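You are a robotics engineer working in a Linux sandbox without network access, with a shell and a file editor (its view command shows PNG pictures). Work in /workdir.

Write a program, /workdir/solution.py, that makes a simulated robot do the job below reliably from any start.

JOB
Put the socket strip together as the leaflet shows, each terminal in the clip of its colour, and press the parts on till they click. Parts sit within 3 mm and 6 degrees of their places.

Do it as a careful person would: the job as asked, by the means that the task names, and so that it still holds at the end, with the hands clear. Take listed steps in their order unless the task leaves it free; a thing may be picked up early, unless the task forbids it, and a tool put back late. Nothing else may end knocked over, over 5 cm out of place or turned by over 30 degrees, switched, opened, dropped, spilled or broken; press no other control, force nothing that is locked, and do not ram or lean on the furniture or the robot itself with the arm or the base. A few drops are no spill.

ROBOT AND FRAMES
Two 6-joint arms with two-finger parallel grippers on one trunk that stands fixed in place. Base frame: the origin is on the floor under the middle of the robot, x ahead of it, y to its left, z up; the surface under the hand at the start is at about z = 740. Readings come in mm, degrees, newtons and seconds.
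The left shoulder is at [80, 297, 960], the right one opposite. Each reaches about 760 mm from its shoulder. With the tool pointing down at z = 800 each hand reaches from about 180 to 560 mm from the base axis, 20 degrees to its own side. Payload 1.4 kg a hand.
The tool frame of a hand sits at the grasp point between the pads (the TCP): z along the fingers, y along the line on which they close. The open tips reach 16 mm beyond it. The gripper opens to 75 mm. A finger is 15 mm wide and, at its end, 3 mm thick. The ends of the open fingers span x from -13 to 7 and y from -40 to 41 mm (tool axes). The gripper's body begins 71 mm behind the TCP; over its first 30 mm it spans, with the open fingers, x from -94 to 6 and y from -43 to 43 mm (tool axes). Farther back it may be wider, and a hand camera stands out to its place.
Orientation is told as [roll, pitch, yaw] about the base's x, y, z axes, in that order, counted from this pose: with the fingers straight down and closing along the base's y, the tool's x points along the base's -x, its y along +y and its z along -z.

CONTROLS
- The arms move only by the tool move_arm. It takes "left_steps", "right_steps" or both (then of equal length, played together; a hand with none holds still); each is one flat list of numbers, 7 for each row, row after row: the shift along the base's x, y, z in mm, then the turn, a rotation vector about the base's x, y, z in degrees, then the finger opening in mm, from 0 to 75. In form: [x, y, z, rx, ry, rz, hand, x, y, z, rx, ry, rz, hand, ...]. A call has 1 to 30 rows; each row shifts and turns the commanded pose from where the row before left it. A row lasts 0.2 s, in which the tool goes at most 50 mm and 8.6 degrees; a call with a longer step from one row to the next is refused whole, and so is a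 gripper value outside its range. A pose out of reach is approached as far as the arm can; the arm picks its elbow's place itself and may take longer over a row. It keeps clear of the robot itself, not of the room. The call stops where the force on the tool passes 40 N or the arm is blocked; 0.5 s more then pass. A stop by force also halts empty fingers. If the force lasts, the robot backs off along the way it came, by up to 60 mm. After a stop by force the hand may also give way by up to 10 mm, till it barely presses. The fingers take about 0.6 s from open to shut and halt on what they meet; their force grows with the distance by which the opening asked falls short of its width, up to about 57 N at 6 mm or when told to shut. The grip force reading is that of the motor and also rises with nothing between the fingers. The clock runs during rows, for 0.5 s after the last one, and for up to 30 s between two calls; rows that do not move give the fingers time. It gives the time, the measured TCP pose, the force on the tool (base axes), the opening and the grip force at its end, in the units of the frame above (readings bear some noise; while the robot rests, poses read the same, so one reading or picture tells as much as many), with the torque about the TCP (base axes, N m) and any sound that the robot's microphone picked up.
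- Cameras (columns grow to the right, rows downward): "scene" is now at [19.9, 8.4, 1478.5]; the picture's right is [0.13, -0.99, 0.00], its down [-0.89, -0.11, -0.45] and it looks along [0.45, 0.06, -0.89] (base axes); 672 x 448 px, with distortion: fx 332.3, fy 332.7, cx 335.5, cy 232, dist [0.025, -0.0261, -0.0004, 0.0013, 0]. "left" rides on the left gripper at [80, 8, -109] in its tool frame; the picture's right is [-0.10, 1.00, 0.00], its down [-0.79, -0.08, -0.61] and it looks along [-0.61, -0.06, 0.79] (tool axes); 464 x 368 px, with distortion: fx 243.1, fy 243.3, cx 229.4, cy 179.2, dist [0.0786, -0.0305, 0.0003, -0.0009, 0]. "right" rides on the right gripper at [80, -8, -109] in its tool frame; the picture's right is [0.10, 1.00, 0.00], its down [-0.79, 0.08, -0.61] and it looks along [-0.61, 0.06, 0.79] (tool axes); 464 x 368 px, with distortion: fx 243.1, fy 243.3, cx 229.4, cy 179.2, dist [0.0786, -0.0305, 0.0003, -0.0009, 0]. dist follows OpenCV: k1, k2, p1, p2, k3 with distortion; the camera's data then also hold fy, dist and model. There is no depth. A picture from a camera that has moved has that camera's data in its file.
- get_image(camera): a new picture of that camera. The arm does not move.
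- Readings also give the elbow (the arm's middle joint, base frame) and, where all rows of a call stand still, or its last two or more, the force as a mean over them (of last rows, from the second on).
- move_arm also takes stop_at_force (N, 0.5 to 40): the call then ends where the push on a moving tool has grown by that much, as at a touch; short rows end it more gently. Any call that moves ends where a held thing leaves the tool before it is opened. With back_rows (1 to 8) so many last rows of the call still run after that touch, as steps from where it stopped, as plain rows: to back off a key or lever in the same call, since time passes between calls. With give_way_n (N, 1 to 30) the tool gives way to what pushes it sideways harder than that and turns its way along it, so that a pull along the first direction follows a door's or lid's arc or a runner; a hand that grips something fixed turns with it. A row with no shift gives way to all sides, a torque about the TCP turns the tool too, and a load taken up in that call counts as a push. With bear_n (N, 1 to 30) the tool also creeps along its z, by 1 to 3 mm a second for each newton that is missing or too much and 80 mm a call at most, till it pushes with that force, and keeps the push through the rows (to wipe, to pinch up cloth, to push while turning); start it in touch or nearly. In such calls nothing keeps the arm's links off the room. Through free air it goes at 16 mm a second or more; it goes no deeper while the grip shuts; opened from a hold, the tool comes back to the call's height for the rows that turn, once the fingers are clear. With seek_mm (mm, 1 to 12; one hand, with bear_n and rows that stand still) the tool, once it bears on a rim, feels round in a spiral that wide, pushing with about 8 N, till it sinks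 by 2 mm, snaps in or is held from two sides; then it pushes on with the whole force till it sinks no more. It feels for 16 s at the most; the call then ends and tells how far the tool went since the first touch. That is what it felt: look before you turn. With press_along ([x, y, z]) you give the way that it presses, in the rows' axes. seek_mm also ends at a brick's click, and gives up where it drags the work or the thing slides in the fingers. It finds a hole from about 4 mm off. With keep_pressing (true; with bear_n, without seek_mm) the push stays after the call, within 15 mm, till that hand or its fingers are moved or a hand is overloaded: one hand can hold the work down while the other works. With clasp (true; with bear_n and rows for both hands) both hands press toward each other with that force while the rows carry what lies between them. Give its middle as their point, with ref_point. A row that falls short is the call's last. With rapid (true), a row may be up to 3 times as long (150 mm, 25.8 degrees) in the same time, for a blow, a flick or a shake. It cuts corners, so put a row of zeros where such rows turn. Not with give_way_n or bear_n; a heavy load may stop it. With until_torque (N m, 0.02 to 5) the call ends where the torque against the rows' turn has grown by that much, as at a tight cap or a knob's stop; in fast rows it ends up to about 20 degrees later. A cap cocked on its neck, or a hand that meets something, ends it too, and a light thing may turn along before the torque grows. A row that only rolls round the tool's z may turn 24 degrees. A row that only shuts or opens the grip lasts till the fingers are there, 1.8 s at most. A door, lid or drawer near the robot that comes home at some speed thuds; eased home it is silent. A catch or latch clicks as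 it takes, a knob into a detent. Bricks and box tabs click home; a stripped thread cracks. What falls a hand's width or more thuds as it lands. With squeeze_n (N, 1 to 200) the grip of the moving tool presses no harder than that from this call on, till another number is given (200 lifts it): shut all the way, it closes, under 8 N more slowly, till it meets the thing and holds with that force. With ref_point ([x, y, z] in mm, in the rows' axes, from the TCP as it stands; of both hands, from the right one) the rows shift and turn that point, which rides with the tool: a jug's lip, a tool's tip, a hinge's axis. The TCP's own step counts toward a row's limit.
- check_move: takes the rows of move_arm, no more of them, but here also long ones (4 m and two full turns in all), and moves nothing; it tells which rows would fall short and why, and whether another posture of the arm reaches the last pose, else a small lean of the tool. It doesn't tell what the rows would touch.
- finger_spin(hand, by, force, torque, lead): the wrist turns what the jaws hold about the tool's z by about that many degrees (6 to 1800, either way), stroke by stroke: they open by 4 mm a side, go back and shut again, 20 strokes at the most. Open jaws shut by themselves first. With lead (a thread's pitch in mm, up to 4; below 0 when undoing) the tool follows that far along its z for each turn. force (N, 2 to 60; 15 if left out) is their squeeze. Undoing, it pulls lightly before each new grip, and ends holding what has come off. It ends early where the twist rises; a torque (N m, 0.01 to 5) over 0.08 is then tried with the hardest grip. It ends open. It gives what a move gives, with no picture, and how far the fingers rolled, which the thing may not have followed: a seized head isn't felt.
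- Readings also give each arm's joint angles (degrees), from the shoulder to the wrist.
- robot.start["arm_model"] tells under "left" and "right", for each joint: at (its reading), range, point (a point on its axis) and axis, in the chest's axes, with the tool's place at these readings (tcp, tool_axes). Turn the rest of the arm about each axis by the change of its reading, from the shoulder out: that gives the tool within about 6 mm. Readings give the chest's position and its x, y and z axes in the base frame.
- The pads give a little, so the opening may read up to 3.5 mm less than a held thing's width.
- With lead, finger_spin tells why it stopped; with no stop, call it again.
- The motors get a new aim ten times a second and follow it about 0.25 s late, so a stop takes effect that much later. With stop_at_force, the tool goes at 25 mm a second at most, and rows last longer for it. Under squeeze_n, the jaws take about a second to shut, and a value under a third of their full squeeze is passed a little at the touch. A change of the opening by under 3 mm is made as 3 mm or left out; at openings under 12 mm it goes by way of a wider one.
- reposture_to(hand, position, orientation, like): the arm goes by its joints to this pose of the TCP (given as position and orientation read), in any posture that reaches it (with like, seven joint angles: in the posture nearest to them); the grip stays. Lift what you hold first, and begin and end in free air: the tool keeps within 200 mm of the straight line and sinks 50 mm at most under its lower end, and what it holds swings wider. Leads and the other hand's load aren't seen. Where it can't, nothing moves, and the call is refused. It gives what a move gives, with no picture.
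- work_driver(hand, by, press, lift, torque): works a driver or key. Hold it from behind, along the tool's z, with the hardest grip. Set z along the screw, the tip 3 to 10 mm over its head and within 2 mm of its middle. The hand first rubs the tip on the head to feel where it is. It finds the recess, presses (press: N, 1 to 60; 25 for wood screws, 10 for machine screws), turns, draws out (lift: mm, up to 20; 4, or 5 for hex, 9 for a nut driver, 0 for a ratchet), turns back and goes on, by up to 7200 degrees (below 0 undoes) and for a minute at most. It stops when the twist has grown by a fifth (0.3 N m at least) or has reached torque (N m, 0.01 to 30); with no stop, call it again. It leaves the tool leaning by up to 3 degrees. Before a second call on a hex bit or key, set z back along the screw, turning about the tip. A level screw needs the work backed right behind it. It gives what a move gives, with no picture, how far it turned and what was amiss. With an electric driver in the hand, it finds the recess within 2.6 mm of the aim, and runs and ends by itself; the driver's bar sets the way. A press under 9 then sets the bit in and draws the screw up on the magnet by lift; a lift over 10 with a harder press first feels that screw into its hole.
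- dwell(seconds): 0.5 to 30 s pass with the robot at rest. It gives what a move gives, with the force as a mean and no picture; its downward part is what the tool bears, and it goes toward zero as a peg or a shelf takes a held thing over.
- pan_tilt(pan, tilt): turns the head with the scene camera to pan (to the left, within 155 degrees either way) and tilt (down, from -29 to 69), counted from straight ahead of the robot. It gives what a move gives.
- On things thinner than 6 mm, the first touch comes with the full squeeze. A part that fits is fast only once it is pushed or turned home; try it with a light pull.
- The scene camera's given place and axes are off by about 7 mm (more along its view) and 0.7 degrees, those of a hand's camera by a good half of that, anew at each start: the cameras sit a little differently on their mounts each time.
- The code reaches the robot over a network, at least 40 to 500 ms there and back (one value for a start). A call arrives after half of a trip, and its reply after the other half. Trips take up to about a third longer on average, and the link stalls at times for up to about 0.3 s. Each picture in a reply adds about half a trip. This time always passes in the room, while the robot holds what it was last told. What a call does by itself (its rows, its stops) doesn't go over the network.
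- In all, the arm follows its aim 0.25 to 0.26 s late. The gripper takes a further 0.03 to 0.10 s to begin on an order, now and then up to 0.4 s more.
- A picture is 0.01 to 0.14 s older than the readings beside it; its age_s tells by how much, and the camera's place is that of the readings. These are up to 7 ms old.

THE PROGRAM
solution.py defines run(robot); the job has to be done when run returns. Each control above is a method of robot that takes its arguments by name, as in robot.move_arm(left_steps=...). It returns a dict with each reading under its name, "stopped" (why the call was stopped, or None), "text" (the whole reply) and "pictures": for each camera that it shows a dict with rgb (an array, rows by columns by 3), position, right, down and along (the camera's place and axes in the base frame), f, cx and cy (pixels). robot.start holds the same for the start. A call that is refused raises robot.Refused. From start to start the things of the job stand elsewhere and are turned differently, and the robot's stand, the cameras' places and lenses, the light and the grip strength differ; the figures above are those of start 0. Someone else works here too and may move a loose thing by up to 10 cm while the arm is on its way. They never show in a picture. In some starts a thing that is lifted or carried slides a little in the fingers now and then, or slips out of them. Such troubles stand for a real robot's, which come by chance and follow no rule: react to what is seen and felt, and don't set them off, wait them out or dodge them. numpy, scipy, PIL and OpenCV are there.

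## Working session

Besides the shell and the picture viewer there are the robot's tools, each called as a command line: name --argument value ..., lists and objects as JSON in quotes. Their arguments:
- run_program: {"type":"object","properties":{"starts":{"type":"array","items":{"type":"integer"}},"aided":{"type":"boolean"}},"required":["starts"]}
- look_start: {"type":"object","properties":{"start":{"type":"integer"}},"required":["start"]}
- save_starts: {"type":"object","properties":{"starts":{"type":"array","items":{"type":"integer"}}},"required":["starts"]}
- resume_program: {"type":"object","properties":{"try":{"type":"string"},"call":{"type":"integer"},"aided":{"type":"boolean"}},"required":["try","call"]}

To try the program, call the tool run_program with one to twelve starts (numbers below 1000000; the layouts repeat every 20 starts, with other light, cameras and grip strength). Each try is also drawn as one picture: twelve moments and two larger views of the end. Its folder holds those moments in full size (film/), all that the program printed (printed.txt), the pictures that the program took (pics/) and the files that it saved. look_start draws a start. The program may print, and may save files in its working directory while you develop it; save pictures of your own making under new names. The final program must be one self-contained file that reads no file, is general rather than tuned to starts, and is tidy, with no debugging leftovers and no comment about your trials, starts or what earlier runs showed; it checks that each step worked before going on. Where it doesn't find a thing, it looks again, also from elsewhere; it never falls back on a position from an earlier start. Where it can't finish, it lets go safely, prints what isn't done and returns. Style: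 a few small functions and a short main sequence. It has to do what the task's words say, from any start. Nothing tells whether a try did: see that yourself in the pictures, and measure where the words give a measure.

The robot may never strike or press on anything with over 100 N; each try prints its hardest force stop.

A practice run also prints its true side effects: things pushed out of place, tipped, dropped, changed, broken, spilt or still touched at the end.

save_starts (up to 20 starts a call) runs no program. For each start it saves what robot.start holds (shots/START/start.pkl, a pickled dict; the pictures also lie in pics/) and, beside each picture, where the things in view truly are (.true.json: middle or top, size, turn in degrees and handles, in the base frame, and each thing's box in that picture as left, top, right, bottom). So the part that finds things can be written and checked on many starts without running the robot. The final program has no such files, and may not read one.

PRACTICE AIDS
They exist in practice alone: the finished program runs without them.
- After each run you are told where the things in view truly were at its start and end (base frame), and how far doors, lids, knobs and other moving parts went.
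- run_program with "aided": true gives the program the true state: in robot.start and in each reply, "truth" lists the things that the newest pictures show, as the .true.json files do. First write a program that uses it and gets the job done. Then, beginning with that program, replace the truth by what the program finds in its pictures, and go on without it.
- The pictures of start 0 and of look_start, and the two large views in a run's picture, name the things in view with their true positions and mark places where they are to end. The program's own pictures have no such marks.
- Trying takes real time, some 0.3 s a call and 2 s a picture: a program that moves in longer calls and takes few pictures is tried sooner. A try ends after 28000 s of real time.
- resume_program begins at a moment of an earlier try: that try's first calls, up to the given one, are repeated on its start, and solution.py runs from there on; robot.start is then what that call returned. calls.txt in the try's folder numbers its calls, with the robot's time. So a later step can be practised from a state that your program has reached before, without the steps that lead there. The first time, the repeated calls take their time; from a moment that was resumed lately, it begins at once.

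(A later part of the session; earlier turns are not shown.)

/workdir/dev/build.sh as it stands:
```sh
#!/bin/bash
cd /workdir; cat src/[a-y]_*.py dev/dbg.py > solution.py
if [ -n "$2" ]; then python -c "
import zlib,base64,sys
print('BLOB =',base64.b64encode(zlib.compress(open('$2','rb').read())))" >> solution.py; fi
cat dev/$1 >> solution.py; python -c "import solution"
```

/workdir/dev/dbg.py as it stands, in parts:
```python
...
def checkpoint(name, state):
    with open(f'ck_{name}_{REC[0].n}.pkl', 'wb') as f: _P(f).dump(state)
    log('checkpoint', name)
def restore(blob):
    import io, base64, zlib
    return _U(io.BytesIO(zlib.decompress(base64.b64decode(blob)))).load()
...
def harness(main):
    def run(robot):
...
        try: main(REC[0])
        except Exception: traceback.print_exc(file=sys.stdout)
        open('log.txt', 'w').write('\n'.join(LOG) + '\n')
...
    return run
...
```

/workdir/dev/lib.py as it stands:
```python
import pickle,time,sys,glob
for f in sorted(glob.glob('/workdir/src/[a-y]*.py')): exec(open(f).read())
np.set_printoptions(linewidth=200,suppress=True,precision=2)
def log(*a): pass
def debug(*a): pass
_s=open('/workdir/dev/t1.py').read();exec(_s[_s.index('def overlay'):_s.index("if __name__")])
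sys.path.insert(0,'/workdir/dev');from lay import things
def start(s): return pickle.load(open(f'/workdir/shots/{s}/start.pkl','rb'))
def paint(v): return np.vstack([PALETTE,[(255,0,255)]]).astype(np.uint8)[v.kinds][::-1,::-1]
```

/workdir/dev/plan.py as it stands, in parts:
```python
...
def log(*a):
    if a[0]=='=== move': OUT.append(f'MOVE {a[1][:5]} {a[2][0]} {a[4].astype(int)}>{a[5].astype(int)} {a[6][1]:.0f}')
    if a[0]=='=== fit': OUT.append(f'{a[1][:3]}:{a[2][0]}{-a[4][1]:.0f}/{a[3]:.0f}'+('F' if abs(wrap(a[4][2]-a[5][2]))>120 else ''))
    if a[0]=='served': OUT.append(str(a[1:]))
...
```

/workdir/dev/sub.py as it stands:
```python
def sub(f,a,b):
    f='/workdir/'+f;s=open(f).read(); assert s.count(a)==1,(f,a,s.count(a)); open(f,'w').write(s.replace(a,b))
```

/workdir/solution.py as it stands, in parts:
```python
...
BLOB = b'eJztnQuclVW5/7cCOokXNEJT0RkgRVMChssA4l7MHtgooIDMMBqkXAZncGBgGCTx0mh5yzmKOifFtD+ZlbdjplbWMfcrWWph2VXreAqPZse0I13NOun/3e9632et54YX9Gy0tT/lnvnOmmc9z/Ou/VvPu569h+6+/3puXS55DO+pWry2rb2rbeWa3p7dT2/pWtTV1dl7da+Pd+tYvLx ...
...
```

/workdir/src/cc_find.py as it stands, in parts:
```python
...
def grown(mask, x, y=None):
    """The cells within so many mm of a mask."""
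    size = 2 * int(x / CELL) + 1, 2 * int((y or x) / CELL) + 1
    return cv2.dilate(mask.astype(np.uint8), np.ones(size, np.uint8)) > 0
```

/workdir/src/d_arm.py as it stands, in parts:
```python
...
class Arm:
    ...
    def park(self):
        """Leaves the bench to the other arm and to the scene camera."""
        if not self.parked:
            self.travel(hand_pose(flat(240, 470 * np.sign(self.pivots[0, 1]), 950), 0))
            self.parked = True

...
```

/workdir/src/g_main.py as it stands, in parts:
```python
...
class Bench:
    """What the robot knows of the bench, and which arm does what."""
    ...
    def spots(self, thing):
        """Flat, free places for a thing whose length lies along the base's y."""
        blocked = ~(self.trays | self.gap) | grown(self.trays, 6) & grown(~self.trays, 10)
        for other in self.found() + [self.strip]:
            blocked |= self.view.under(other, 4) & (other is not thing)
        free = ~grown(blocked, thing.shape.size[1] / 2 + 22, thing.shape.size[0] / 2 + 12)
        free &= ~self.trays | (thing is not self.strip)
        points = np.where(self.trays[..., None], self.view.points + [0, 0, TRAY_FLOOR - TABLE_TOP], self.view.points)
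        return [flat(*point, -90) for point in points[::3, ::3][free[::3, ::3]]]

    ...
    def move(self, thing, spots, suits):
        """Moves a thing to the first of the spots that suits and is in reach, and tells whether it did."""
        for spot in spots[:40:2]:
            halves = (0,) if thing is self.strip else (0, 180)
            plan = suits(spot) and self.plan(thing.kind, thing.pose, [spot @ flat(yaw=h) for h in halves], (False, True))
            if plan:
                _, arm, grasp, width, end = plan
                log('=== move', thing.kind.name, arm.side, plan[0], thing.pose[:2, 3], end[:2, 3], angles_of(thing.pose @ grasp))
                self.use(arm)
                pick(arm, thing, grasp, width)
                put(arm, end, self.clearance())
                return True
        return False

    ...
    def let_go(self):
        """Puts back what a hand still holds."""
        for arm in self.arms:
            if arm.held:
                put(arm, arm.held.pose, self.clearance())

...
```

View /workdir/pics/m0.png

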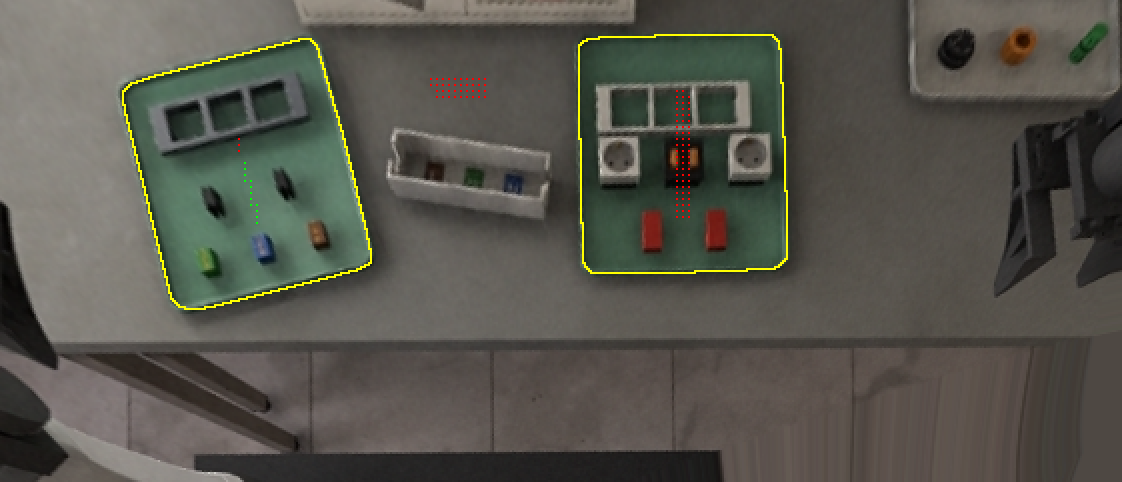

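```bash
cd /workdir && python - <<'E'
exec(open('dev/sub.py').read())
sub('src/g_main.py',"        blocked = ~(self.trays | self.gap) | grown(self.trays, 6) & grown(~self.trays, 10)\n","        blocked = ~grown(self.trays | self.gap, 5 if thing is self.strip else 28)\n        blocked |= grown(self.trays, 6) & grown(~self.trays, 10)\n")
sub('src/g_main.py',"spots[:40:2]","spots[:300:3]")
E
sed -i '/^if s==11:/,$d' dev/plan.py; (timeout 550 python dev/plan.py 11 12  > /tmp/p1 2>&1 &  timeout 550 python dev/plan.py 1 4 > /tmp/p2 2>&1; wait); cat /tmp/p1 /tmp/p2
cat > dev/x5.py <<'E'
_attempt = Bench.attempt
def attempt(self, name, action, *a):
    checkpoint(str(12 - len(self.loose)), self)
    return _attempt(self, name, action, *a)
Bench.attempt = attempt
if 'BLOB' in globals():
    def run(robot):
        bench = restore(BLOB)
        steps = [(kind.name, bench.fit, kind, seat) for kind in LEAFLET for seat in kind.seats][12 - len(bench.loose):]
        while steps and bench.attempt(*steps[0]):
            steps.pop(0)
        bench.let_go()
        for arm in bench.arms: arm.park()
        print('left', len(steps))
run = harness(run)
E
cat > dev/lg.sh <<'E'
#!/bin/bash
d=$(ls -d /workdir/runs/$1_*); cat $d/printed.txt; grep -v ' fit [0-9]\|grasp err\|checkpoint\|closed\|sight' $d/log.txt | cut -c1-${2:-140}
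E
chmod +x dev/lg.sh; dev/build.sh x5.py
```

```text
11 (2, 2) bro:l15/4 gre:l15/5 blu:l15/5 gro:l15/3 gro:l20/5 MOVE carri l [611 456]>[420 185] -35 car:l15/5 MOVE socke r [540 -28]>[472 -17] -25 soc:l20/7 MOVE socke r [ 543 -187]>[472 -17] -15 soc:l25/8 MOVE switc r [ 542 -107]>[472 -17] -25 swi:l20/7 roc:l25/9 MOVE rocke r [ 463 -149]>[465 -10] -15 roc:l20/7 MOVE cover r [616 -97]>[420 147] -35 cov:l15/5 20s
12 (2, 2) bro:l15/3 gre:l15/3 blu:l15/3 gro:l15/3 gro:l15/3 car:l20/6 soc:l25/10F soc:r25/8 MOVE switc r [ 461 -107]>[330  87] -15 swi:l15/3 roc:l15/4 roc:l25/7 MOVE cover r [ 555 -124]>[412 -92] -15 cov:l25/6 13s
1 (2, 3) MOVE housi l [427 192]>[330 140] -15 bro:l15/3 gre:l15/6F blu:l15/3 gro:l15/3 gro:l15/3 car:l15/5 soc:l15/3 soc:r15/3 swi:r20/5 roc:l15/3 roc:r20/4 cov:r25/6 12s
4 (2, 3) MOVE housi l [459 174]>[367 110] -15 bro:l15/3 gre:l15/6F blu:l15/6F gro:l15/3 gro:l15/3 MOVE carri l [549 477]>[405 455] -15 car:l15/6F soc:l25/6 soc:r15/3 swi:r20/5 roc:l15/4 roc:r15/4 cov:r25/7 9s
```

run_program --starts '[5]' --aided true

```text
start 5: the program ran to its end; ended at 9 s after 4 calls; force stops 0; side effects: none; picture: runs/016_start5/film.png
truly, at the start (base frame, mm): socket housing middle [431.0, -7.0, 759.0], turned -76.0 degrees; cable grommet middle [417.0, 375.0, 756.0], turned -89.0 degrees; cable grommet middle [419.0, 285.0, 756.0], turned -89.0 degrees; brown terminal middle [350.0, 259.0, 752.0], turned -89.0 degrees; green terminal middle [346.0, 399.0, 752.0], turned -89.0 degrees; blue terminal middle [348.0, 329.0, 752.0], turned -89.0 degrees; carrier frame middle [523.0, 333.0, 751.0], turned -89.0 degrees; socket module middle [394.0, -215.0, 759.0], turned -76.0 degrees; socket module middle [433.0, -371.0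, 759.0], turned -76.0 degrees; switch module middle [413.0, -293.0, 757.0], turned -76.0 degrees; switch rocker middle [326.0, -274.0, 750.0], turned -76.0 degrees; switch rocker middle [345.0, -351.0, 750.0], turned -76.0 degrees; cover frame middle [505.0, -270.0, 750.0], turned -76.0 degrees; green module tray middle [432.0, -288.0, 746.0], turned -76.0 degrees; green terminal tray middle [448.0, 331.0, 746.0], turned -89.0 degrees; socket leaflet middle [724.0, 83.0, 873.0], turned -90.0 degrees
truly, at the end (base frame, mm): socket housing middle [431.0, -7.0, 759.0], turned -76.0 degrees; cable grommet middle [417.0, 375.0, 756.0], turned -89.0 degrees; cable grommet middle [419.0, 285.0, 756.0], turned -89.0 degrees; brown terminal middle [350.0, 259.0, 752.0], turned -89.0 degrees; green terminal middle [346.0, 399.0, 752.0], turned -89.0 degrees; blue terminal middle [348.0, 329.0, 752.0], turned -89.0 degrees; carrier frame middle [523.0, 333.0, 751.0], turned -89.0 degrees; socket module middle [394.0, -215.0, 759.0], turned -76.0 degrees; socket module middle [433.0, -371.0, 759.0], turned -76.0 degrees; switch module middle [413.0, -293.0, 757.0], turned -76.0 degrees; switch rocker middle [326.0, -274.0, 750.0], turned -76.0 degrees; switch rocker middle [345.0, -351.0, 750.0], turned -76.0 degrees; cover frame middle [505.0, -270.0, 750.0], turned -76.0 degrees; green terminal tray middle [448.0, 331.0, 746.0], turned -89.0 degrees; green module tray middle [432.0, -288.0, 746.0], turned -76.0 degrees; spray rose middle [590.0, -605.0, 754.0], turned -90.0 degrees
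Traceback (most recent call last):
  File "solution.py", line 967, in run
    try: main(REC[0])
         ~~~~^^^^^^^^
  File "solution.py", line 910, in run
    while steps and bench.attempt(*steps[0]):
                    ~~~~~~~~~~~~~^^^^^^^^^^^
  File "solution.py", line 977, in attempt
    return _attempt(self, name, action, *a)
  File "solution.py", line 897, in attempt
    self.survey(pan)
    ~~~~~~~~~~~^^^^^
  File "solution.py", line 766, in survey
    view = self.view = TopView(picture, picture.pose, (450, 60), (300, 700))
                       ^^^^^^^
NameError: name 'TopView' is not defined
```

```bash
cd /workdir && dev/lg.sh 016 | grep -v 'DOWN\|BEAR.*False'
```

```text
Traceback (most recent call last):
  File "solution.py", line 967, in run
    try: main(REC[0])
         ~~~~^^^^^^^^
  File "solution.py", line 910, in run
    while steps and bench.attempt(*steps[0]):
                    ~~~~~~~~~~~~~^^^^^^^^^^^
  File "solution.py", line 977, in attempt
    return _attempt(self, name, action, *a)
  File "solution.py", line 897, in attempt
    self.survey(pan)
    ~~~~~~~~~~~^^^^^
  File "solution.py", line 766, in survey
    view = self.view = TopView(picture, picture.pose, (450, 60), (300, 700))
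                       ^^^^^^^
NameError: name 'TopView' is not defined
```

```bash
cd /workdir && cat dev/build.sh && ls src dev && wc -l src/*.py && cat dev/x5.py dev/dbg.py dev/lg.sh
```

```text
#!/bin/bash
cd /workdir; cat src/[a-y]_*.py dev/dbg.py > solution.py
if [ -n "$2" ]; then python -c "
import zlib,base64,sys
print('BLOB =',base64.b64encode(zlib.compress(open('$2','rb').read())))" >> solution.py; fi
cat dev/$1 >> solution.py; python -c "import solution"
dev:
base.py
build.sh
calls.py
d2.py
d3.py
d4.py
d5.py
d6.py
d7.py
dbg.py
dims.py
f2.py
fric.py
lay.py
lg.sh
lib.py
mont.py
p3.py
plan.py
reach.py
refit.py
sub.py
t1.py
tr.py
v.py
vis.py
x1.py
x2.py
x3.py
x4.py
x5.py

src:
a_geometry.py
b_shapes.py
c_vision.py
cc_find.py
d_arm.py
e_look.py
f_work.py
g_main.py
   84 src/a_geometry.py
   94 src/b_shapes.py
  207 src/c_vision.py
   79 src/cc_find.py
  150 src/d_arm.py
   83 src/e_look.py
  130 src/f_work.py
  167 src/g_main.py
  994 total
_attempt = Bench.attempt
def attempt(self, name, action, *a):
    checkpoint(str(12 - len(self.loose)), self)
    return _attempt(self, name, action, *a)
Bench.attempt = attempt
if 'BLOB' in globals():
    def run(robot):
        bench = restore(BLOB)
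        steps = [(kind.name, bench.fit, kind, seat) for kind in LEAFLET for seat in kind.seats][12 - len(bench.loose):]
        while steps and bench.attempt(*steps[0]):
            steps.pop(0)
        bench.let_go()
        for arm in bench.arms: arm.park()
        print('left', len(steps))
run = harness(run)
# ---- development aids
import pickle, sys, traceback
np.set_printoptions(linewidth=200, suppress=True, precision=2)
class Rec:
    def __init__(s, robot):
        s.r = robot; s.start = robot.start; s.Refused = robot.Refused; s.n = 0; s.log = []; s.t = 0
    def __getattr__(s, name):
        if name.startswith('__'): raise AttributeError(name)
        def call(**kw):
            o = getattr(s.r, name)(**kw); s.n += 1; s.t = o.get('time', s.t)
            s.log.append((s.n, name, kw, {k: v for k, v in o.items() if k != 'pictures'}))
            return o
        return call
REC = [None]; LOG = []; SHOTS = []
def log(*a):
    LOG.append(f'[{REC[0].n if REC[0] else 0}] ' + ' '.join(f'{x:.2f}' if isinstance(x, float) else str(x) for x in a))
def debug(picture, shapes, poses, ground, name, x, scores, expected):
    log('   fit', len(SHOTS), name, x, 'score', scores, expected.round())
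    SHOTS.append((REC[0].n, name, picture.data, picture.mask, [s.boxes for s in shapes], poses, ground))
class _P(pickle.Pickler):
    def persistent_id(s, o):
        if isinstance(o, Rec): return 'robot'
        if isinstance(o, type) and globals().get(o.__name__) is o: return 'class ' + o.__name__
        if isinstance(o, Shape):
            for k, v in globals().items():
                if v is o: return 'class ' + k
            for i, v in enumerate([HOUSING] + LEAFLET):
                if v.shape is o: return 'shape %d' % i
        if isinstance(o, Kind): return 'kind %d' % ([HOUSING] + LEAFLET).index(o)
    def reducer_override(s, o):
        if not isinstance(o, type) and globals().get(type(o).__name__) is type(o) and hasattr(o, '__dict__'):
            return object.__new__, (type(o),), o.__dict__
        return NotImplemented
class _U(pickle.Unpickler):
    def persistent_load(s, p):
        if p == 'robot': return REC[0]
        if p[0] == 'c': return globals()[p[6:]]
        k = ([HOUSING] + LEAFLET)[int(p.split()[1])]
        return k if p[0] == 'k' else k.shape
def checkpoint(name, state):
    with open(f'ck_{name}_{REC[0].n}.pkl', 'wb') as f: _P(f).dump(state)
    log('checkpoint', name)
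def restore(blob):
    import io, base64, zlib
    return _U(io.BytesIO(zlib.decompress(base64.b64decode(blob)))).load()
def show(a, tag=''):
    r = a.reply
    log(tag, 'pose', a.pose()[:3, 3], angles_of(a.pose()), 'lag', a.aim - a.motors, 'F', r[a.side + '_wrist_force'], 'w', a.width(), r['stopped'] or '', [l for l in r['text'].split('\n') if 'sound' in l or 'click' in l or 'reach' in l] or '')
def harness(main):
    def run(robot):
        REC[0] = Rec(robot); LOG.clear(); SHOTS.clear()
        try: main(REC[0])
        except Exception: traceback.print_exc(file=sys.stdout)
        open('log.txt', 'w').write('\n'.join(LOG) + '\n')
        pickle.dump(SHOTS, open('fits.pkl', 'wb')); pickle.dump(REC[0].log, open('calls.pkl', 'wb'))
    return run
def truth(robot, name):
    return [flat(*t['centre'][:2], t['foot_top_z'][0], t['yaw']) for t in robot.start['truth'] if name in t['name'] and 'tray' not in t['name']]
#!/bin/bash
d=$(ls -d /workdir/runs/$1_*); cat $d/printed.txt; grep -v ' fit [0-9]\|grasp err\|checkpoint\|closed\|sight' $d/log.txt | cut -c1-${2:-140}
```

```bash
cd /workdir && cat src/a_geometry.py src/b_shapes.py
```

```text
"""Assembles the socket strip.

Every part is a model of boxes that is fitted to the edges in the pictures. The
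fits also correct the arms' readings, so each grasp and each insertion is aimed by sight.
Lengths are in mm, angles in degrees, poses are 4 x 4 matrices.
"""
import itertools

import cv2
import numpy as np
from numpy.linalg import inv, norm
from scipy.signal import fftconvolve
from scipy.spatial.transform import Rotation


class Mishap(Exception):
    """A step did not work; the robot looks again and starts that step anew."""


# ---------------------------------------------------------------- poses

DOWN = np.diag([-1.0, 1.0, -1.0, 1.0])


def pose(vector):
    """The pose of a shift followed by a rotation vector."""
    T = np.eye(4)
    T[:3, :3] = cv2.Rodrigues(np.radians(np.array(vector[3:], float)))[0]
    T[:3, 3] = vector[:3]
    return T


def flat(x=0, y=0, z=0, yaw=0):
    return pose([x, y, z, 0, 0, yaw])


def raised(T, height):
    return flat(z=height) @ T


def at_height(T, height):
    return raised(T, height - T[2, 3])


def hand_pose(place, lean):
    """The tool at a place, its fingers leaning forward along the place's x."""
    return place @ pose([0, 0, 0, 0, -lean, 0]) @ DOWN


def turn_of(T):
    return Rotation.from_matrix(T[:3, :3]).as_rotvec(degrees=True)


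def yaw_of(T):
    return np.degrees(np.arctan2(-T[0, 1], T[1, 1]))


def wrap(angle, period=360):
    return (angle + period / 2) % period - period / 2


def step(start, end):
    """The shift and the turn, in the base's axes, that lead from one pose to another."""
    return np.r_[end[:3, 3] - start[:3, 3], turn_of(end @ inv(start))]


def apply(T, points):
    return points @ T[:3, :3].T + T[:3, 3]


def unit(vectors):
    return vectors / (norm(vectors, axis=-1, keepdims=True) + 1e-9)


def pose_from_angles(position, angles):
    T = flat(*position)
    T[:3, :3] = Rotation.from_euler('xyz', angles, degrees=True).as_matrix()
    return T @ DOWN


def angles_of(T):
    return Rotation.from_matrix((T @ DOWN)[:3, :3]).as_euler('xyz', degrees=True)


# ---------------------------------------------------------------- the parts' shapes
# A shape's x runs along the strip, and its origin is the middle of its underside.

WHITE, BLACK, GREY, SHADED = (240, 237, 230), (35, 35, 38), (110, 112, 128), (110, 106, 100)
RED, ORANGE = (190, 45, 40), (240, 140, 50)
BROWN, GREEN, BLUE = (130, 75, 45), (75, 135, 50), (60, 95, 175)
TABLE, TRAY = (110, 108, 105), (78, 110, 92)
CLIPS = {BROWN: -50, GREEN: 0, BLUE: 50}
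TABLE_TOP, TRAY_FLOOR = 740, 744


class Shape:
    """Coloured boxes, with points along their edges."""

    def __init__(self, boxes):
        self.boxes = np.array(boxes, np.float32).reshape(-1, 3, 3)
        points, along = [], []
        for (low, high, _), axis, u, v in itertools.product(self.boxes, range(3), (0, 1), (0, 1)):
            count = max(1, int(round((high - low)[axis] ** 0.8 / 1.3)))
            for t in (np.arange(count) + 0.5) / count:
                points.append(low + np.roll([t, u, v], axis) * (high - low))
                along.append(np.eye(3)[axis])
        self.points, self.along = np.array(points), np.array(along)
        self.size = self.boxes[:, 1].max(0) - self.boxes[:, 0].min(0)


def box(x, y, length, width, bottom, top, colour):
    return [[(x - length / 2, y - width / 2, bottom), (x + length / 2, y + width / 2, top), colour]]


def pair(x, y, *rest):
    return box(x, y, *rest) + box(-x, -y, *rest)


def housing_boxes():
    boxes = box(0, 0, 184, 53, 0, 3, SHADED) + pair(0, 28, 190, 3, 0, 38, WHITE) + pair(93.5, 0, 3, 18, 0, 16, WHITE)
    boxes += pair(93.5, 17.75, 3, 17.5, 0, 38, WHITE) + pair(93.5, -17.75, 3, 17.5, 0, 38, WHITE)
    for colour, x in CLIPS.items():
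        dim = 0.7 * np.array(colour)
        boxes += box(x, 0, 18.8, 28.8, 0, 3.3, dim)
        for side in (-1, 1):
            boxes += box(x, side * 15.35, 22.6, 1.9, 3, 8.5, dim) + box(x + side * 10.35, 0, 1.9, 28.8, 3, 8.5, dim)
    return boxes


def ladder(window, bottom, top, colour):
    """A frame with three square windows."""
    rail, end = 29.5 - window / 2, 41 - window / 2
    return (pair(0, 29.5 - rail / 2, 190, rail, bottom, top, colour)
            + pair(27, 0, 54 - window, window, bottom, top, colour)
            + pair(95 - end / 2, 0, end, window, bottom, top, colour))


class Kind:
    """A kind of thing: its shape, how it is held and where it goes."""

    def __init__(self, name, boxes, hold, seats=(), height=0, lead_in=0, turn=0, bar=0, clicks=True):
        self.name, self.shape, self.clicks = name, Shape(boxes), clicks
        self.hold, self.turn, self.bar = hold, turn, bar    # the pads' height, their turn, a frame's crossbar
        self.seats = [flat(x, 0, height) for x in seats]
        self.lead_in = lead_in                              # how far above its seat it lands when it misses


HOUSING = Kind('housing', housing_boxes(), 28)
TERMINALS = [Kind(name + ' terminal', box(0, 0, 18, 28, 0, 16.3, colour), 13.5, [CLIPS[colour]], 4, 4.5)
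             for name, colour in (('brown', BROWN), ('green', GREEN), ('blue', BLUE))]
GROMMET = Kind('grommet', box(0, 0, 4, 17.2, 3, 24, BLACK) + pair(4, 0, 4, 26, 1.8, 24, BLACK),
               18, [-93.5, 93.5], 14, 22, turn=90, clicks=False)
CARRIER = Kind('carrier', ladder(44, 6, 14, GREY) + pair(0, 24.6, 168, 3, 0, 6, GREY), 13.5, [0], 32, 6, bar=10)
SOCKET = Kind('socket', box(0, 0, 43.2, 43.2, 0, 16, BLACK) + box(0, 0, 48, 48, 16, 30, WHITE), 25, [-54, 54], 30, 16)
SWITCH = Kind('switch', box(0, 0, 43.2, 43.2, 0, 16, BLACK) + box(0, 0, 48, 48, 16, 21, BLACK)
              + pair(12, 0, 8, 20, 21, 27, ORANGE), 23, [0], 30, 16)
ROCKER = Kind('rocker', box(0, 0, 23, 47, 0, 12, RED), 10, [-12, 12], 51, 6)
COVER = Kind('cover', ladder(49, 0, 12, WHITE), 10, [0], 46, 14, bar=5)
LEAFLET = TERMINALS + [GROMMET, CARRIER, SOCKET, SWITCH, ROCKER, COVER]

# The housing as it looks once the carrier shades its inside.
CLOSED = Shape(box(0, 0, 190, 59, 0, 38, WHITE) + pair(93.5, 0, 12, 26, 14, 38, BLACK)
               + ladder(44, 38, 46, GREY) + box(0, 0, 153, 45, 38, 45.5, BLACK))


class Thing:
    def __init__(self, kind, place=None):
        self.kind, self.shape, self.pose = kind, kind.shape, place

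    def ground(self):
        return TRAY if self.pose[2, 3] > TABLE_TOP + 2 else TABLE

    def add(self, kind, seat):
        boxes = kind.shape.boxes.copy()
        boxes[:, :2] += seat[:3, 3]
        self.shape = CLOSED if kind is CARRIER else Shape(np.vstack([self.shape.boxes, boxes]))
```

```bash
cd /workdir && cat src/c_vision.py src/cc_find.py
```

```text
# ---------------------------------------------------------------- fitting shapes to pictures

FITS = 0.55    # the share of a shape's edges that a picture has to show


class Picture:
    def __init__(self, data):
        self.data = data
        self.rgb = data['rgb'].astype(np.float32)
        steps = np.diff(cv2.blur(self.rgb, (1, 5)), axis=1)
        self.grain = 0.5 + 2.5 * np.median(abs(steps.mean(2)))
        self.mask = np.zeros(self.rgb.shape[:2], np.uint8)
        self.pose = flat(*data['position'])
        axes = np.array([data['right'], data['down'], data['along']]).T
        self.pose[:3, :3] = Rotation.from_matrix(axes).as_matrix()

    def project(self, points):
        """The pixels of points that are given in the camera's frame."""
        k1, k2, p1, p2, k3 = self.data['dist']
        depth = np.maximum(points[..., 2], 1)
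        x, y = points[..., 0] / depth, points[..., 1] / depth
        r = np.minimum(x * x + y * y, 2.5)
        gain = 1 + r * (k1 + r * (k2 + r * k3))
        u = x * gain + 2 * p1 * x * y + p2 * (r + 2 * x * x)
        v = y * gain + 2 * p2 * x * y + p1 * (r + 2 * y * y)
        return np.stack([self.data['cx'] + self.data['f'] * u, self.data['cy'] + self.data['fy'] * v], -1)

    def shows(self, pixels):
        column, row = pixels.round().astype(int).T
        height, width = self.mask.shape
        inside = (column > 3) & (column < width - 4) & (row > 3) & (row < height - 4)
        inside[inside] = self.mask[row[inside], column[inside]] == 0
        return inside

    def normals(self, points, along):
        """Which way is across each edge in the picture, and how long a millimetre of it looks."""
        tangent = self.project(points + along) - self.project(points)
        return unit(tangent[:, ::-1] * [-1, 1]), norm(tangent, axis=1)


def sample(image, pixels, how=cv2.INTER_LINEAR):
    return cv2.remap(image, pixels.astype(np.float32), None, how, borderMode=cv2.BORDER_REPLICATE)


def cast(rays, shapes, poses, ground):
    """Depth, colour and face (0 to 2, or 3 for the ground) that rays from the camera meet."""
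    depth, colour, face = np.full(len(rays), 9.0), np.tile(ground, (len(rays), 1)) * 1.0, np.full(len(rays), 3)
    for shape, T in zip(shapes, poses):
        slope = (1 / (rays @ T[:3, :3] + 1e-7)).T.astype(np.float32)
        ends = (shape.boxes[:, :2] - inv(T)[:3, 3].astype(np.float32))[..., None] * slope
        enter, leave = np.minimum(ends[:, 0], ends[:, 1]), np.maximum(ends[:, 0], ends[:, 1]).min(1)
        reach = enter.max(1)
        reach[(reach > leave) | (reach < 0)] = 9
        hit = np.flatnonzero(reach.min(0) < depth)
        nearest = reach.argmin(0)[hit]
        depth[hit], colour[hit] = reach[nearest, hit], shape.boxes[nearest, 2]
        face[hit] = enter[nearest, :, hit].argmax(1)
    return depth, colour, face


def contrast(colours, faces):
    """The change of colour across edges that holds in any light; zero where there is none."""
    least, most = np.array([0.25, 0.25, 0.8, 0.6])[faces], np.array([0.85, 0.85, 1.3, 1.3])[faces]
    level, hue = norm(colours, axis=2), unit(colours)
    brighter = np.maximum(level * least - (level * most)[::-1], 0)
    change = (hue[0] - hue[1]) * (level * (least + most) / 2).mean(0)[:, None]
    change += (brighter[0] - brighter[1])[:, None] * unit(hue.sum(0))
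    return unit(change) * (norm(change, axis=1) > 12)[:, None]


def shape_edges(picture, shapes, poses, ground):
    """The edge points in sight: their numbers, normals, changes of colour and weights."""
    points = np.vstack([apply(T, shape.points) for shape, T in zip(shapes, poses)])
    along = np.vstack([shape.along @ T[:3, :3].T for shape, T in zip(shapes, poses)])
    index = np.flatnonzero(picture.shows(picture.project(points)) & (points[:, 2] > 0.6 * norm(points, axis=1)))
    points, along = points[index], along[index]
    aside = 0.3 * unit(np.cross(points, along))
    depths, colours, faces = map(np.array, zip(*(cast(points + s * aside, shapes, poses, ground) for s in (1, -1))))
    gap = (depths - 1) * norm(points, axis=1)
    real = (colours[0] != colours[1]).any(1) | (faces[0] != faces[1]) | (abs(gap[0] - gap[1]) > 3)
    keep = real & (gap.min(0) > -1.5)
    normal, length = picture.normals(points, along)
    return index[keep], normal[keep], contrast(colours, faces)[keep], np.minimum(length, 1)[keep]


def find_edges(picture, pixels, normal, change, reach):
    """How far along its normal each edge lies from its pixel, and how clear it is."""
    offsets = np.arange(-reach - 1, reach + 1.1, 0.5)
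    line = pixels[:, None] + normal[:, None] * offsets[:, None]
    tangent = (normal[:, ::-1] * [1, -1])[:, None]
    profile = sum(sample(picture.rgb, line + k * tangent, cv2.INTER_CUBIC) for k in range(-2, 3)) / 5
    slope, known = profile[:, 2:] - profile[:, :-2], change.any(1)
    strength = np.where(known[:, None], (slope * change[:, None]).sum(2), norm(slope, axis=2) * (reach <= 2))
    before, at, after, offsets = strength[:, :-2], strength[:, 1:-1], strength[:, 2:], offsets[2:-2]
    merit = at * (at >= before) * (at > after) * np.exp(-(offsets / reach) ** 2)
    best = np.arange(len(merit)), merit.argmax(1)
    fraction = 0.25 * (before - after)[best] / np.minimum((before - 2 * at + after)[best], -1e-3)
    grain = picture.grain * np.where(known, np.hypot(change.sum(1) / 1.8, 0.3), 1)
    clarity = np.clip((at[best] / grain - 0.8) / 4, 0, 1) * (merit[best] > 0) * np.where(known, 1, 0.3)
    return offsets[best[1]] + np.clip(fraction, -0.5, 0.5), clarity


def linearise(picture, points_at, x, index):
    """The pixels of some edge points, and how they move with each unknown."""
    pixels = picture.project(points_at(x)[index])
    moved = [picture.project(points_at(x + 0.01 * e)[index]) for e in np.eye(len(x))]
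    return pixels, (np.stack(moved, -1) - pixels[..., None]) / 0.01


def rough_search(picture, points_at, edges_at, cov):
    """Tries many values of the unknowns, ever closer round the best ones."""
    random, root = np.random.default_rng(0), np.linalg.cholesky(cov)
    best = np.zeros((1, len(cov)))
    for count, spread, width in ((3000, 1, 3), (1000, 0.4, 2.5), (700, 0.2, 2), (700, 0.08, 1.2)):
        index, normal, change, _ = edges_at(best[0])
        use = random.permutation(np.flatnonzero(change.any(1)))[:150]
        if len(use) < 5:
            break
        pixels, slopes = linearise(picture, points_at, best[0], index[use])
        trials = best[np.arange(count) % len(best)] + spread * random.normal(size=(count, len(cov))) @ root.T
        pixels = pixels + np.tensordot(trials - best[0], slopes, (1, 2))
        image = cv2.GaussianBlur(picture.rgb, (0, 0), width / 2.5)
        across = sample(image, pixels + width * normal[use]) - sample(image, pixels - width * normal[use])
        merit = np.tanh(np.einsum('tpc,pc->tp', across, change[use]) / 40).mean(1)
        merit -= 0.002 * (np.linalg.solve(root, trials.T) ** 2).sum(0)
        best = trials[np.argsort(-merit)[:int(12 * spread) + 1]]
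    return best[0]


def align(picture, points_at, edges_at, cov, rough=True):
    """Fits unknowns of mean zero and covariance cov, so that points_at(x) lies on the picture's edges.

    Returns the unknowns, their new covariance, and for each edge point the weight
    with which it was expected and with which it was found.
    """
    x = rough_search(picture, points_at, edges_at, cov) if rough else np.zeros(len(cov))
    prior = information = inv(cov)
    expected, found = np.zeros((2, len(points_at(x))))
    for reach in (5, 3, 2, 1.5):
        index, normal, change, weight = edges_at(x)
        if len(index) < 5:
            return x, cov, expected, found
        pixels, slopes = linearise(picture, points_at, x, index)
        offset, clarity = find_edges(picture, pixels, normal, change, reach)
        slopes, move = np.einsum('pk,pkx->px', normal, slopes), np.zeros(len(x))
        for _ in range(5):
            trust = weight * clarity / (1 + ((offset - slopes @ move) * 3 / reach) ** 2)
            information = prior + slopes.T @ (slopes * trust[:, None])
            move = np.linalg.solve(information, slopes.T @ (trust * offset) - prior @ x)
        x = x + move
    expected[index] = weight * change.any(1)
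    found[index] = expected[index] * (clarity > 0.2) * (abs(offset - slopes @ move) < 0.8)
    return x, inv(information), expected, found


def fit_shapes(picture, shapes, poses_at, cov, ground, rough=True):
    """Fits shapes whose poses in the camera's frame are poses_at(x); also tells how well each fits."""
    def points_at(x):
        return np.vstack([apply(T, shape.points) for shape, T in zip(shapes, poses_at(x))])

    def edges_at(x):
        return shape_edges(picture, shapes, poses_at(x), ground)

    x, cov, expected, found = align(picture, points_at, edges_at, cov, rough)
    starts = np.cumsum([0] + [len(shape.points) for shape in shapes[:-1]])
    return x, cov, np.add.reduceat(found, starts), np.add.reduceat(expected, starts)


# Corners of a finger in the tool's frame, with y counted outward from its pad.
FINGER = np.array([[6.3, 2.5, 14], [7.5, 6.5, -14.2], [7.55, 18.3, -42.9],
                   [6.3, 0, 14], [-7.7, 0, 14], [-37.6, 0.7, -25.1], [7.5, 0, -52], [7.5, 28, -52], [-60, 10, -52]])


def finger_corners(side, opening):
    return (FINGER + [0, opening / 2, 0]) * [1, side, 1]


def mask_gripper(picture, mount, opening):
    picture.mask[270:] = 1
    for side in (-1, 1):
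        outline = picture.project(apply(inv(mount), finger_corners(side, opening)))
        cv2.fillConvexPoly(picture.mask, cv2.convexHull(outline.round().astype(np.int32)), 1)
    picture.mask = cv2.dilate(picture.mask, np.ones((7, 7), np.uint8))


def fit_mount(picture, mount, opening):
    """The camera's true pose in the tool's frame, from the outline of the open fingers."""
    points, along, outward = [], [], []
    for side, (a, b, count, out) in itertools.product((-1, 1), ((0, 1, 10, 1), (1, 2, 16, 1), (3, 4, 6, -1),
                                                                (4, 5, 14, -1), (3, 0, 3, 0))):
        corners = finger_corners(side, opening)
        points += list(np.linspace(corners[a], corners[b], count + 2)[1:-1])
        along += [unit(corners[b] - corners[a])] * count
        outward += [(0, side * out, out == 0)] * count

    def points_at(x, shift=0):
        return apply(inv(mount @ pose(x)), np.array(points) + shift)

    def edges_at(x):
        normal, _ = picture.normals(points_at(x), points_at(x, along) - points_at(x))
        way = np.sign(((picture.project(points_at(x, outward)) - picture.project(points_at(x))) * normal).sum(1))
        return np.arange(len(way)), normal * way[:, None], unit(np.ones((len(way), 3))), np.full(len(way), 4.0)

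    x, _, expected, found = align(picture, points_at, edges_at, np.diag([4, 4, 6, 0.3, 0.3, 0.3]) ** 2)
    return mount @ pose(x), found.sum() / expected.sum()


# ---------------------------------------------------------------- finding things by their looks

CELL = 2.5


def grid(middle, half):
    """Points on the table round a middle."""
    x, y = (m + CELL * np.arange(-(h // CELL), h // CELL + 1) for m, h in zip(middle, half))
    return np.stack(np.meshgrid(x, y, [TABLE_TOP], indexing='ij'), -1)[:, :, 0]


def tones(rgb):
    """Colours on a scale on which brightness counts less than hue."""
    logs = np.log(np.maximum(rgb, 0) + 25, dtype=np.float32)
    return logs - 0.8 * logs.mean(-1, keepdims=True)


class TopView:
    """A picture laid out flat on the table."""

    def __init__(self, picture, camera, middle, half):
        self.eye, self.points = camera[:3, 3], grid(middle, half)
        seen = apply(inv(camera), self.points)
        pixels = picture.project(seen)
        self.shown = picture.shows(pixels.reshape(-1, 2)).reshape(pixels.shape[:2]) & (seen[..., 2] > 0)
        self.rgb = sample(picture.rgb, pixels)
        self.blur = 0.3 + (self.eye[2] - TABLE_TOP) / picture.data['f'] / CELL

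    def render(self, shape, place, ground):
        """The cells round a shape at a place, and their colours."""
        corners = apply(place, shape.points) - self.eye
        corners = self.eye[:2] + corners[:, :2] * (TABLE_TOP - self.eye[2]) / corners[:, 2:]
        points = grid((corners.min(0) + corners.max(0)) / 2, np.ptp(corners, axis=0) / 2 + 10)
        _, colour, face = cast(points.reshape(-1, 3) - self.eye, [shape], [flat(*-self.eye) @ place], ground)
        colour, face = colour.reshape(points.shape), face.reshape(points.shape[:2])
        shadow = cv2.GaussianBlur((face < 3) * 1.0, (0, 0), 8 / CELL)
        colour *= np.choose(face, (0.5, 0.5, 1, 1 - 0.7 * shadow))[..., None]
        grey = colour.mean(2, keepdims=True).repeat(3, 2)
        hue = cv2.GaussianBlur(colour - grey, (0, 0), 1.6 * self.blur)
        return points, cv2.GaussianBlur(grey, (0, 0), self.blur) + hue

    def search(self, shape, ground, yaws, allowed):
        """The best likeness of a shape among the allowed cells, and the pose that has it."""
        window = np.ix_(*(grown(allowed, shape.size.max() / 2 + 20).any(axis) for axis in (1, 0)))
        image = tones(np.where(self.shown[..., None], self.rgb, np.median(self.rgb[allowed], 0))[window])
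        image, cells, allowed = image - image.mean((0, 1)), self.points[window], allowed[window]
        shrink, best = 1 - shape.size[2] / (self.eye[2] - TABLE_TOP), (0, None)
        for yaw in yaws:
            place = flat(*cells[allowed].mean(0)[:2], TRAY_FLOOR if ground == TRAY else TABLE_TOP, yaw)
            points, rgb = self.render(shape, place, ground)
            template, size = tones(rgb) - tones(rgb).mean((0, 1)), rgb.shape[1::-1]
            shared = fftconvolve(image, template[::-1, ::-1], 'same', (0, 1)).sum(2) / np.prod(size)
            seen, wanted = (cv2.blur(image ** 2, size) - cv2.blur(image, size) ** 2).sum(2), template.var((0, 1)).sum()
            likeness = allowed * 2 * shared / (seen + wanted)
            if likeness.max() > best[0]:
                shift = cells.reshape(-1, 3)[likeness.argmax()] - points.mean((0, 1))
                best = likeness.max(), flat(*shift * shrink) @ place
        return best

    def trays(self):
        """The cells of the two green trays."""
        red, green, blue = np.moveaxis(cv2.GaussianBlur(self.rgb, (0, 0), 1) + 10, -1, 0)
        mask = ((green > 1.2 * red) & (green > 1.05 * blue) & self.shown).astype(np.uint8)
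        outlines = cv2.findContours(mask, cv2.RETR_EXTERNAL, cv2.CHAIN_APPROX_SIMPLE)[0]
        return [self.inside(outline) for outline in sorted(outlines, key=cv2.contourArea)[-2:]]

    def under(self, thing, margin):
        return (abs(apply(inv(thing.pose), self.points)[..., :2]) < thing.shape.size[:2] / 2 + margin).all(2)

    def inside(self, outline):
        return cv2.fillConvexPoly(np.zeros(self.shown.shape, np.uint8), cv2.convexHull(outline), 1) > 0


def grown(mask, x, y=None):
    """The cells within so many mm of a mask."""
    size = 2 * int(x / CELL) + 1, 2 * int((y or x) / CELL) + 1
    return cv2.dilate(mask.astype(np.uint8), np.ones(size, np.uint8)) > 0
```

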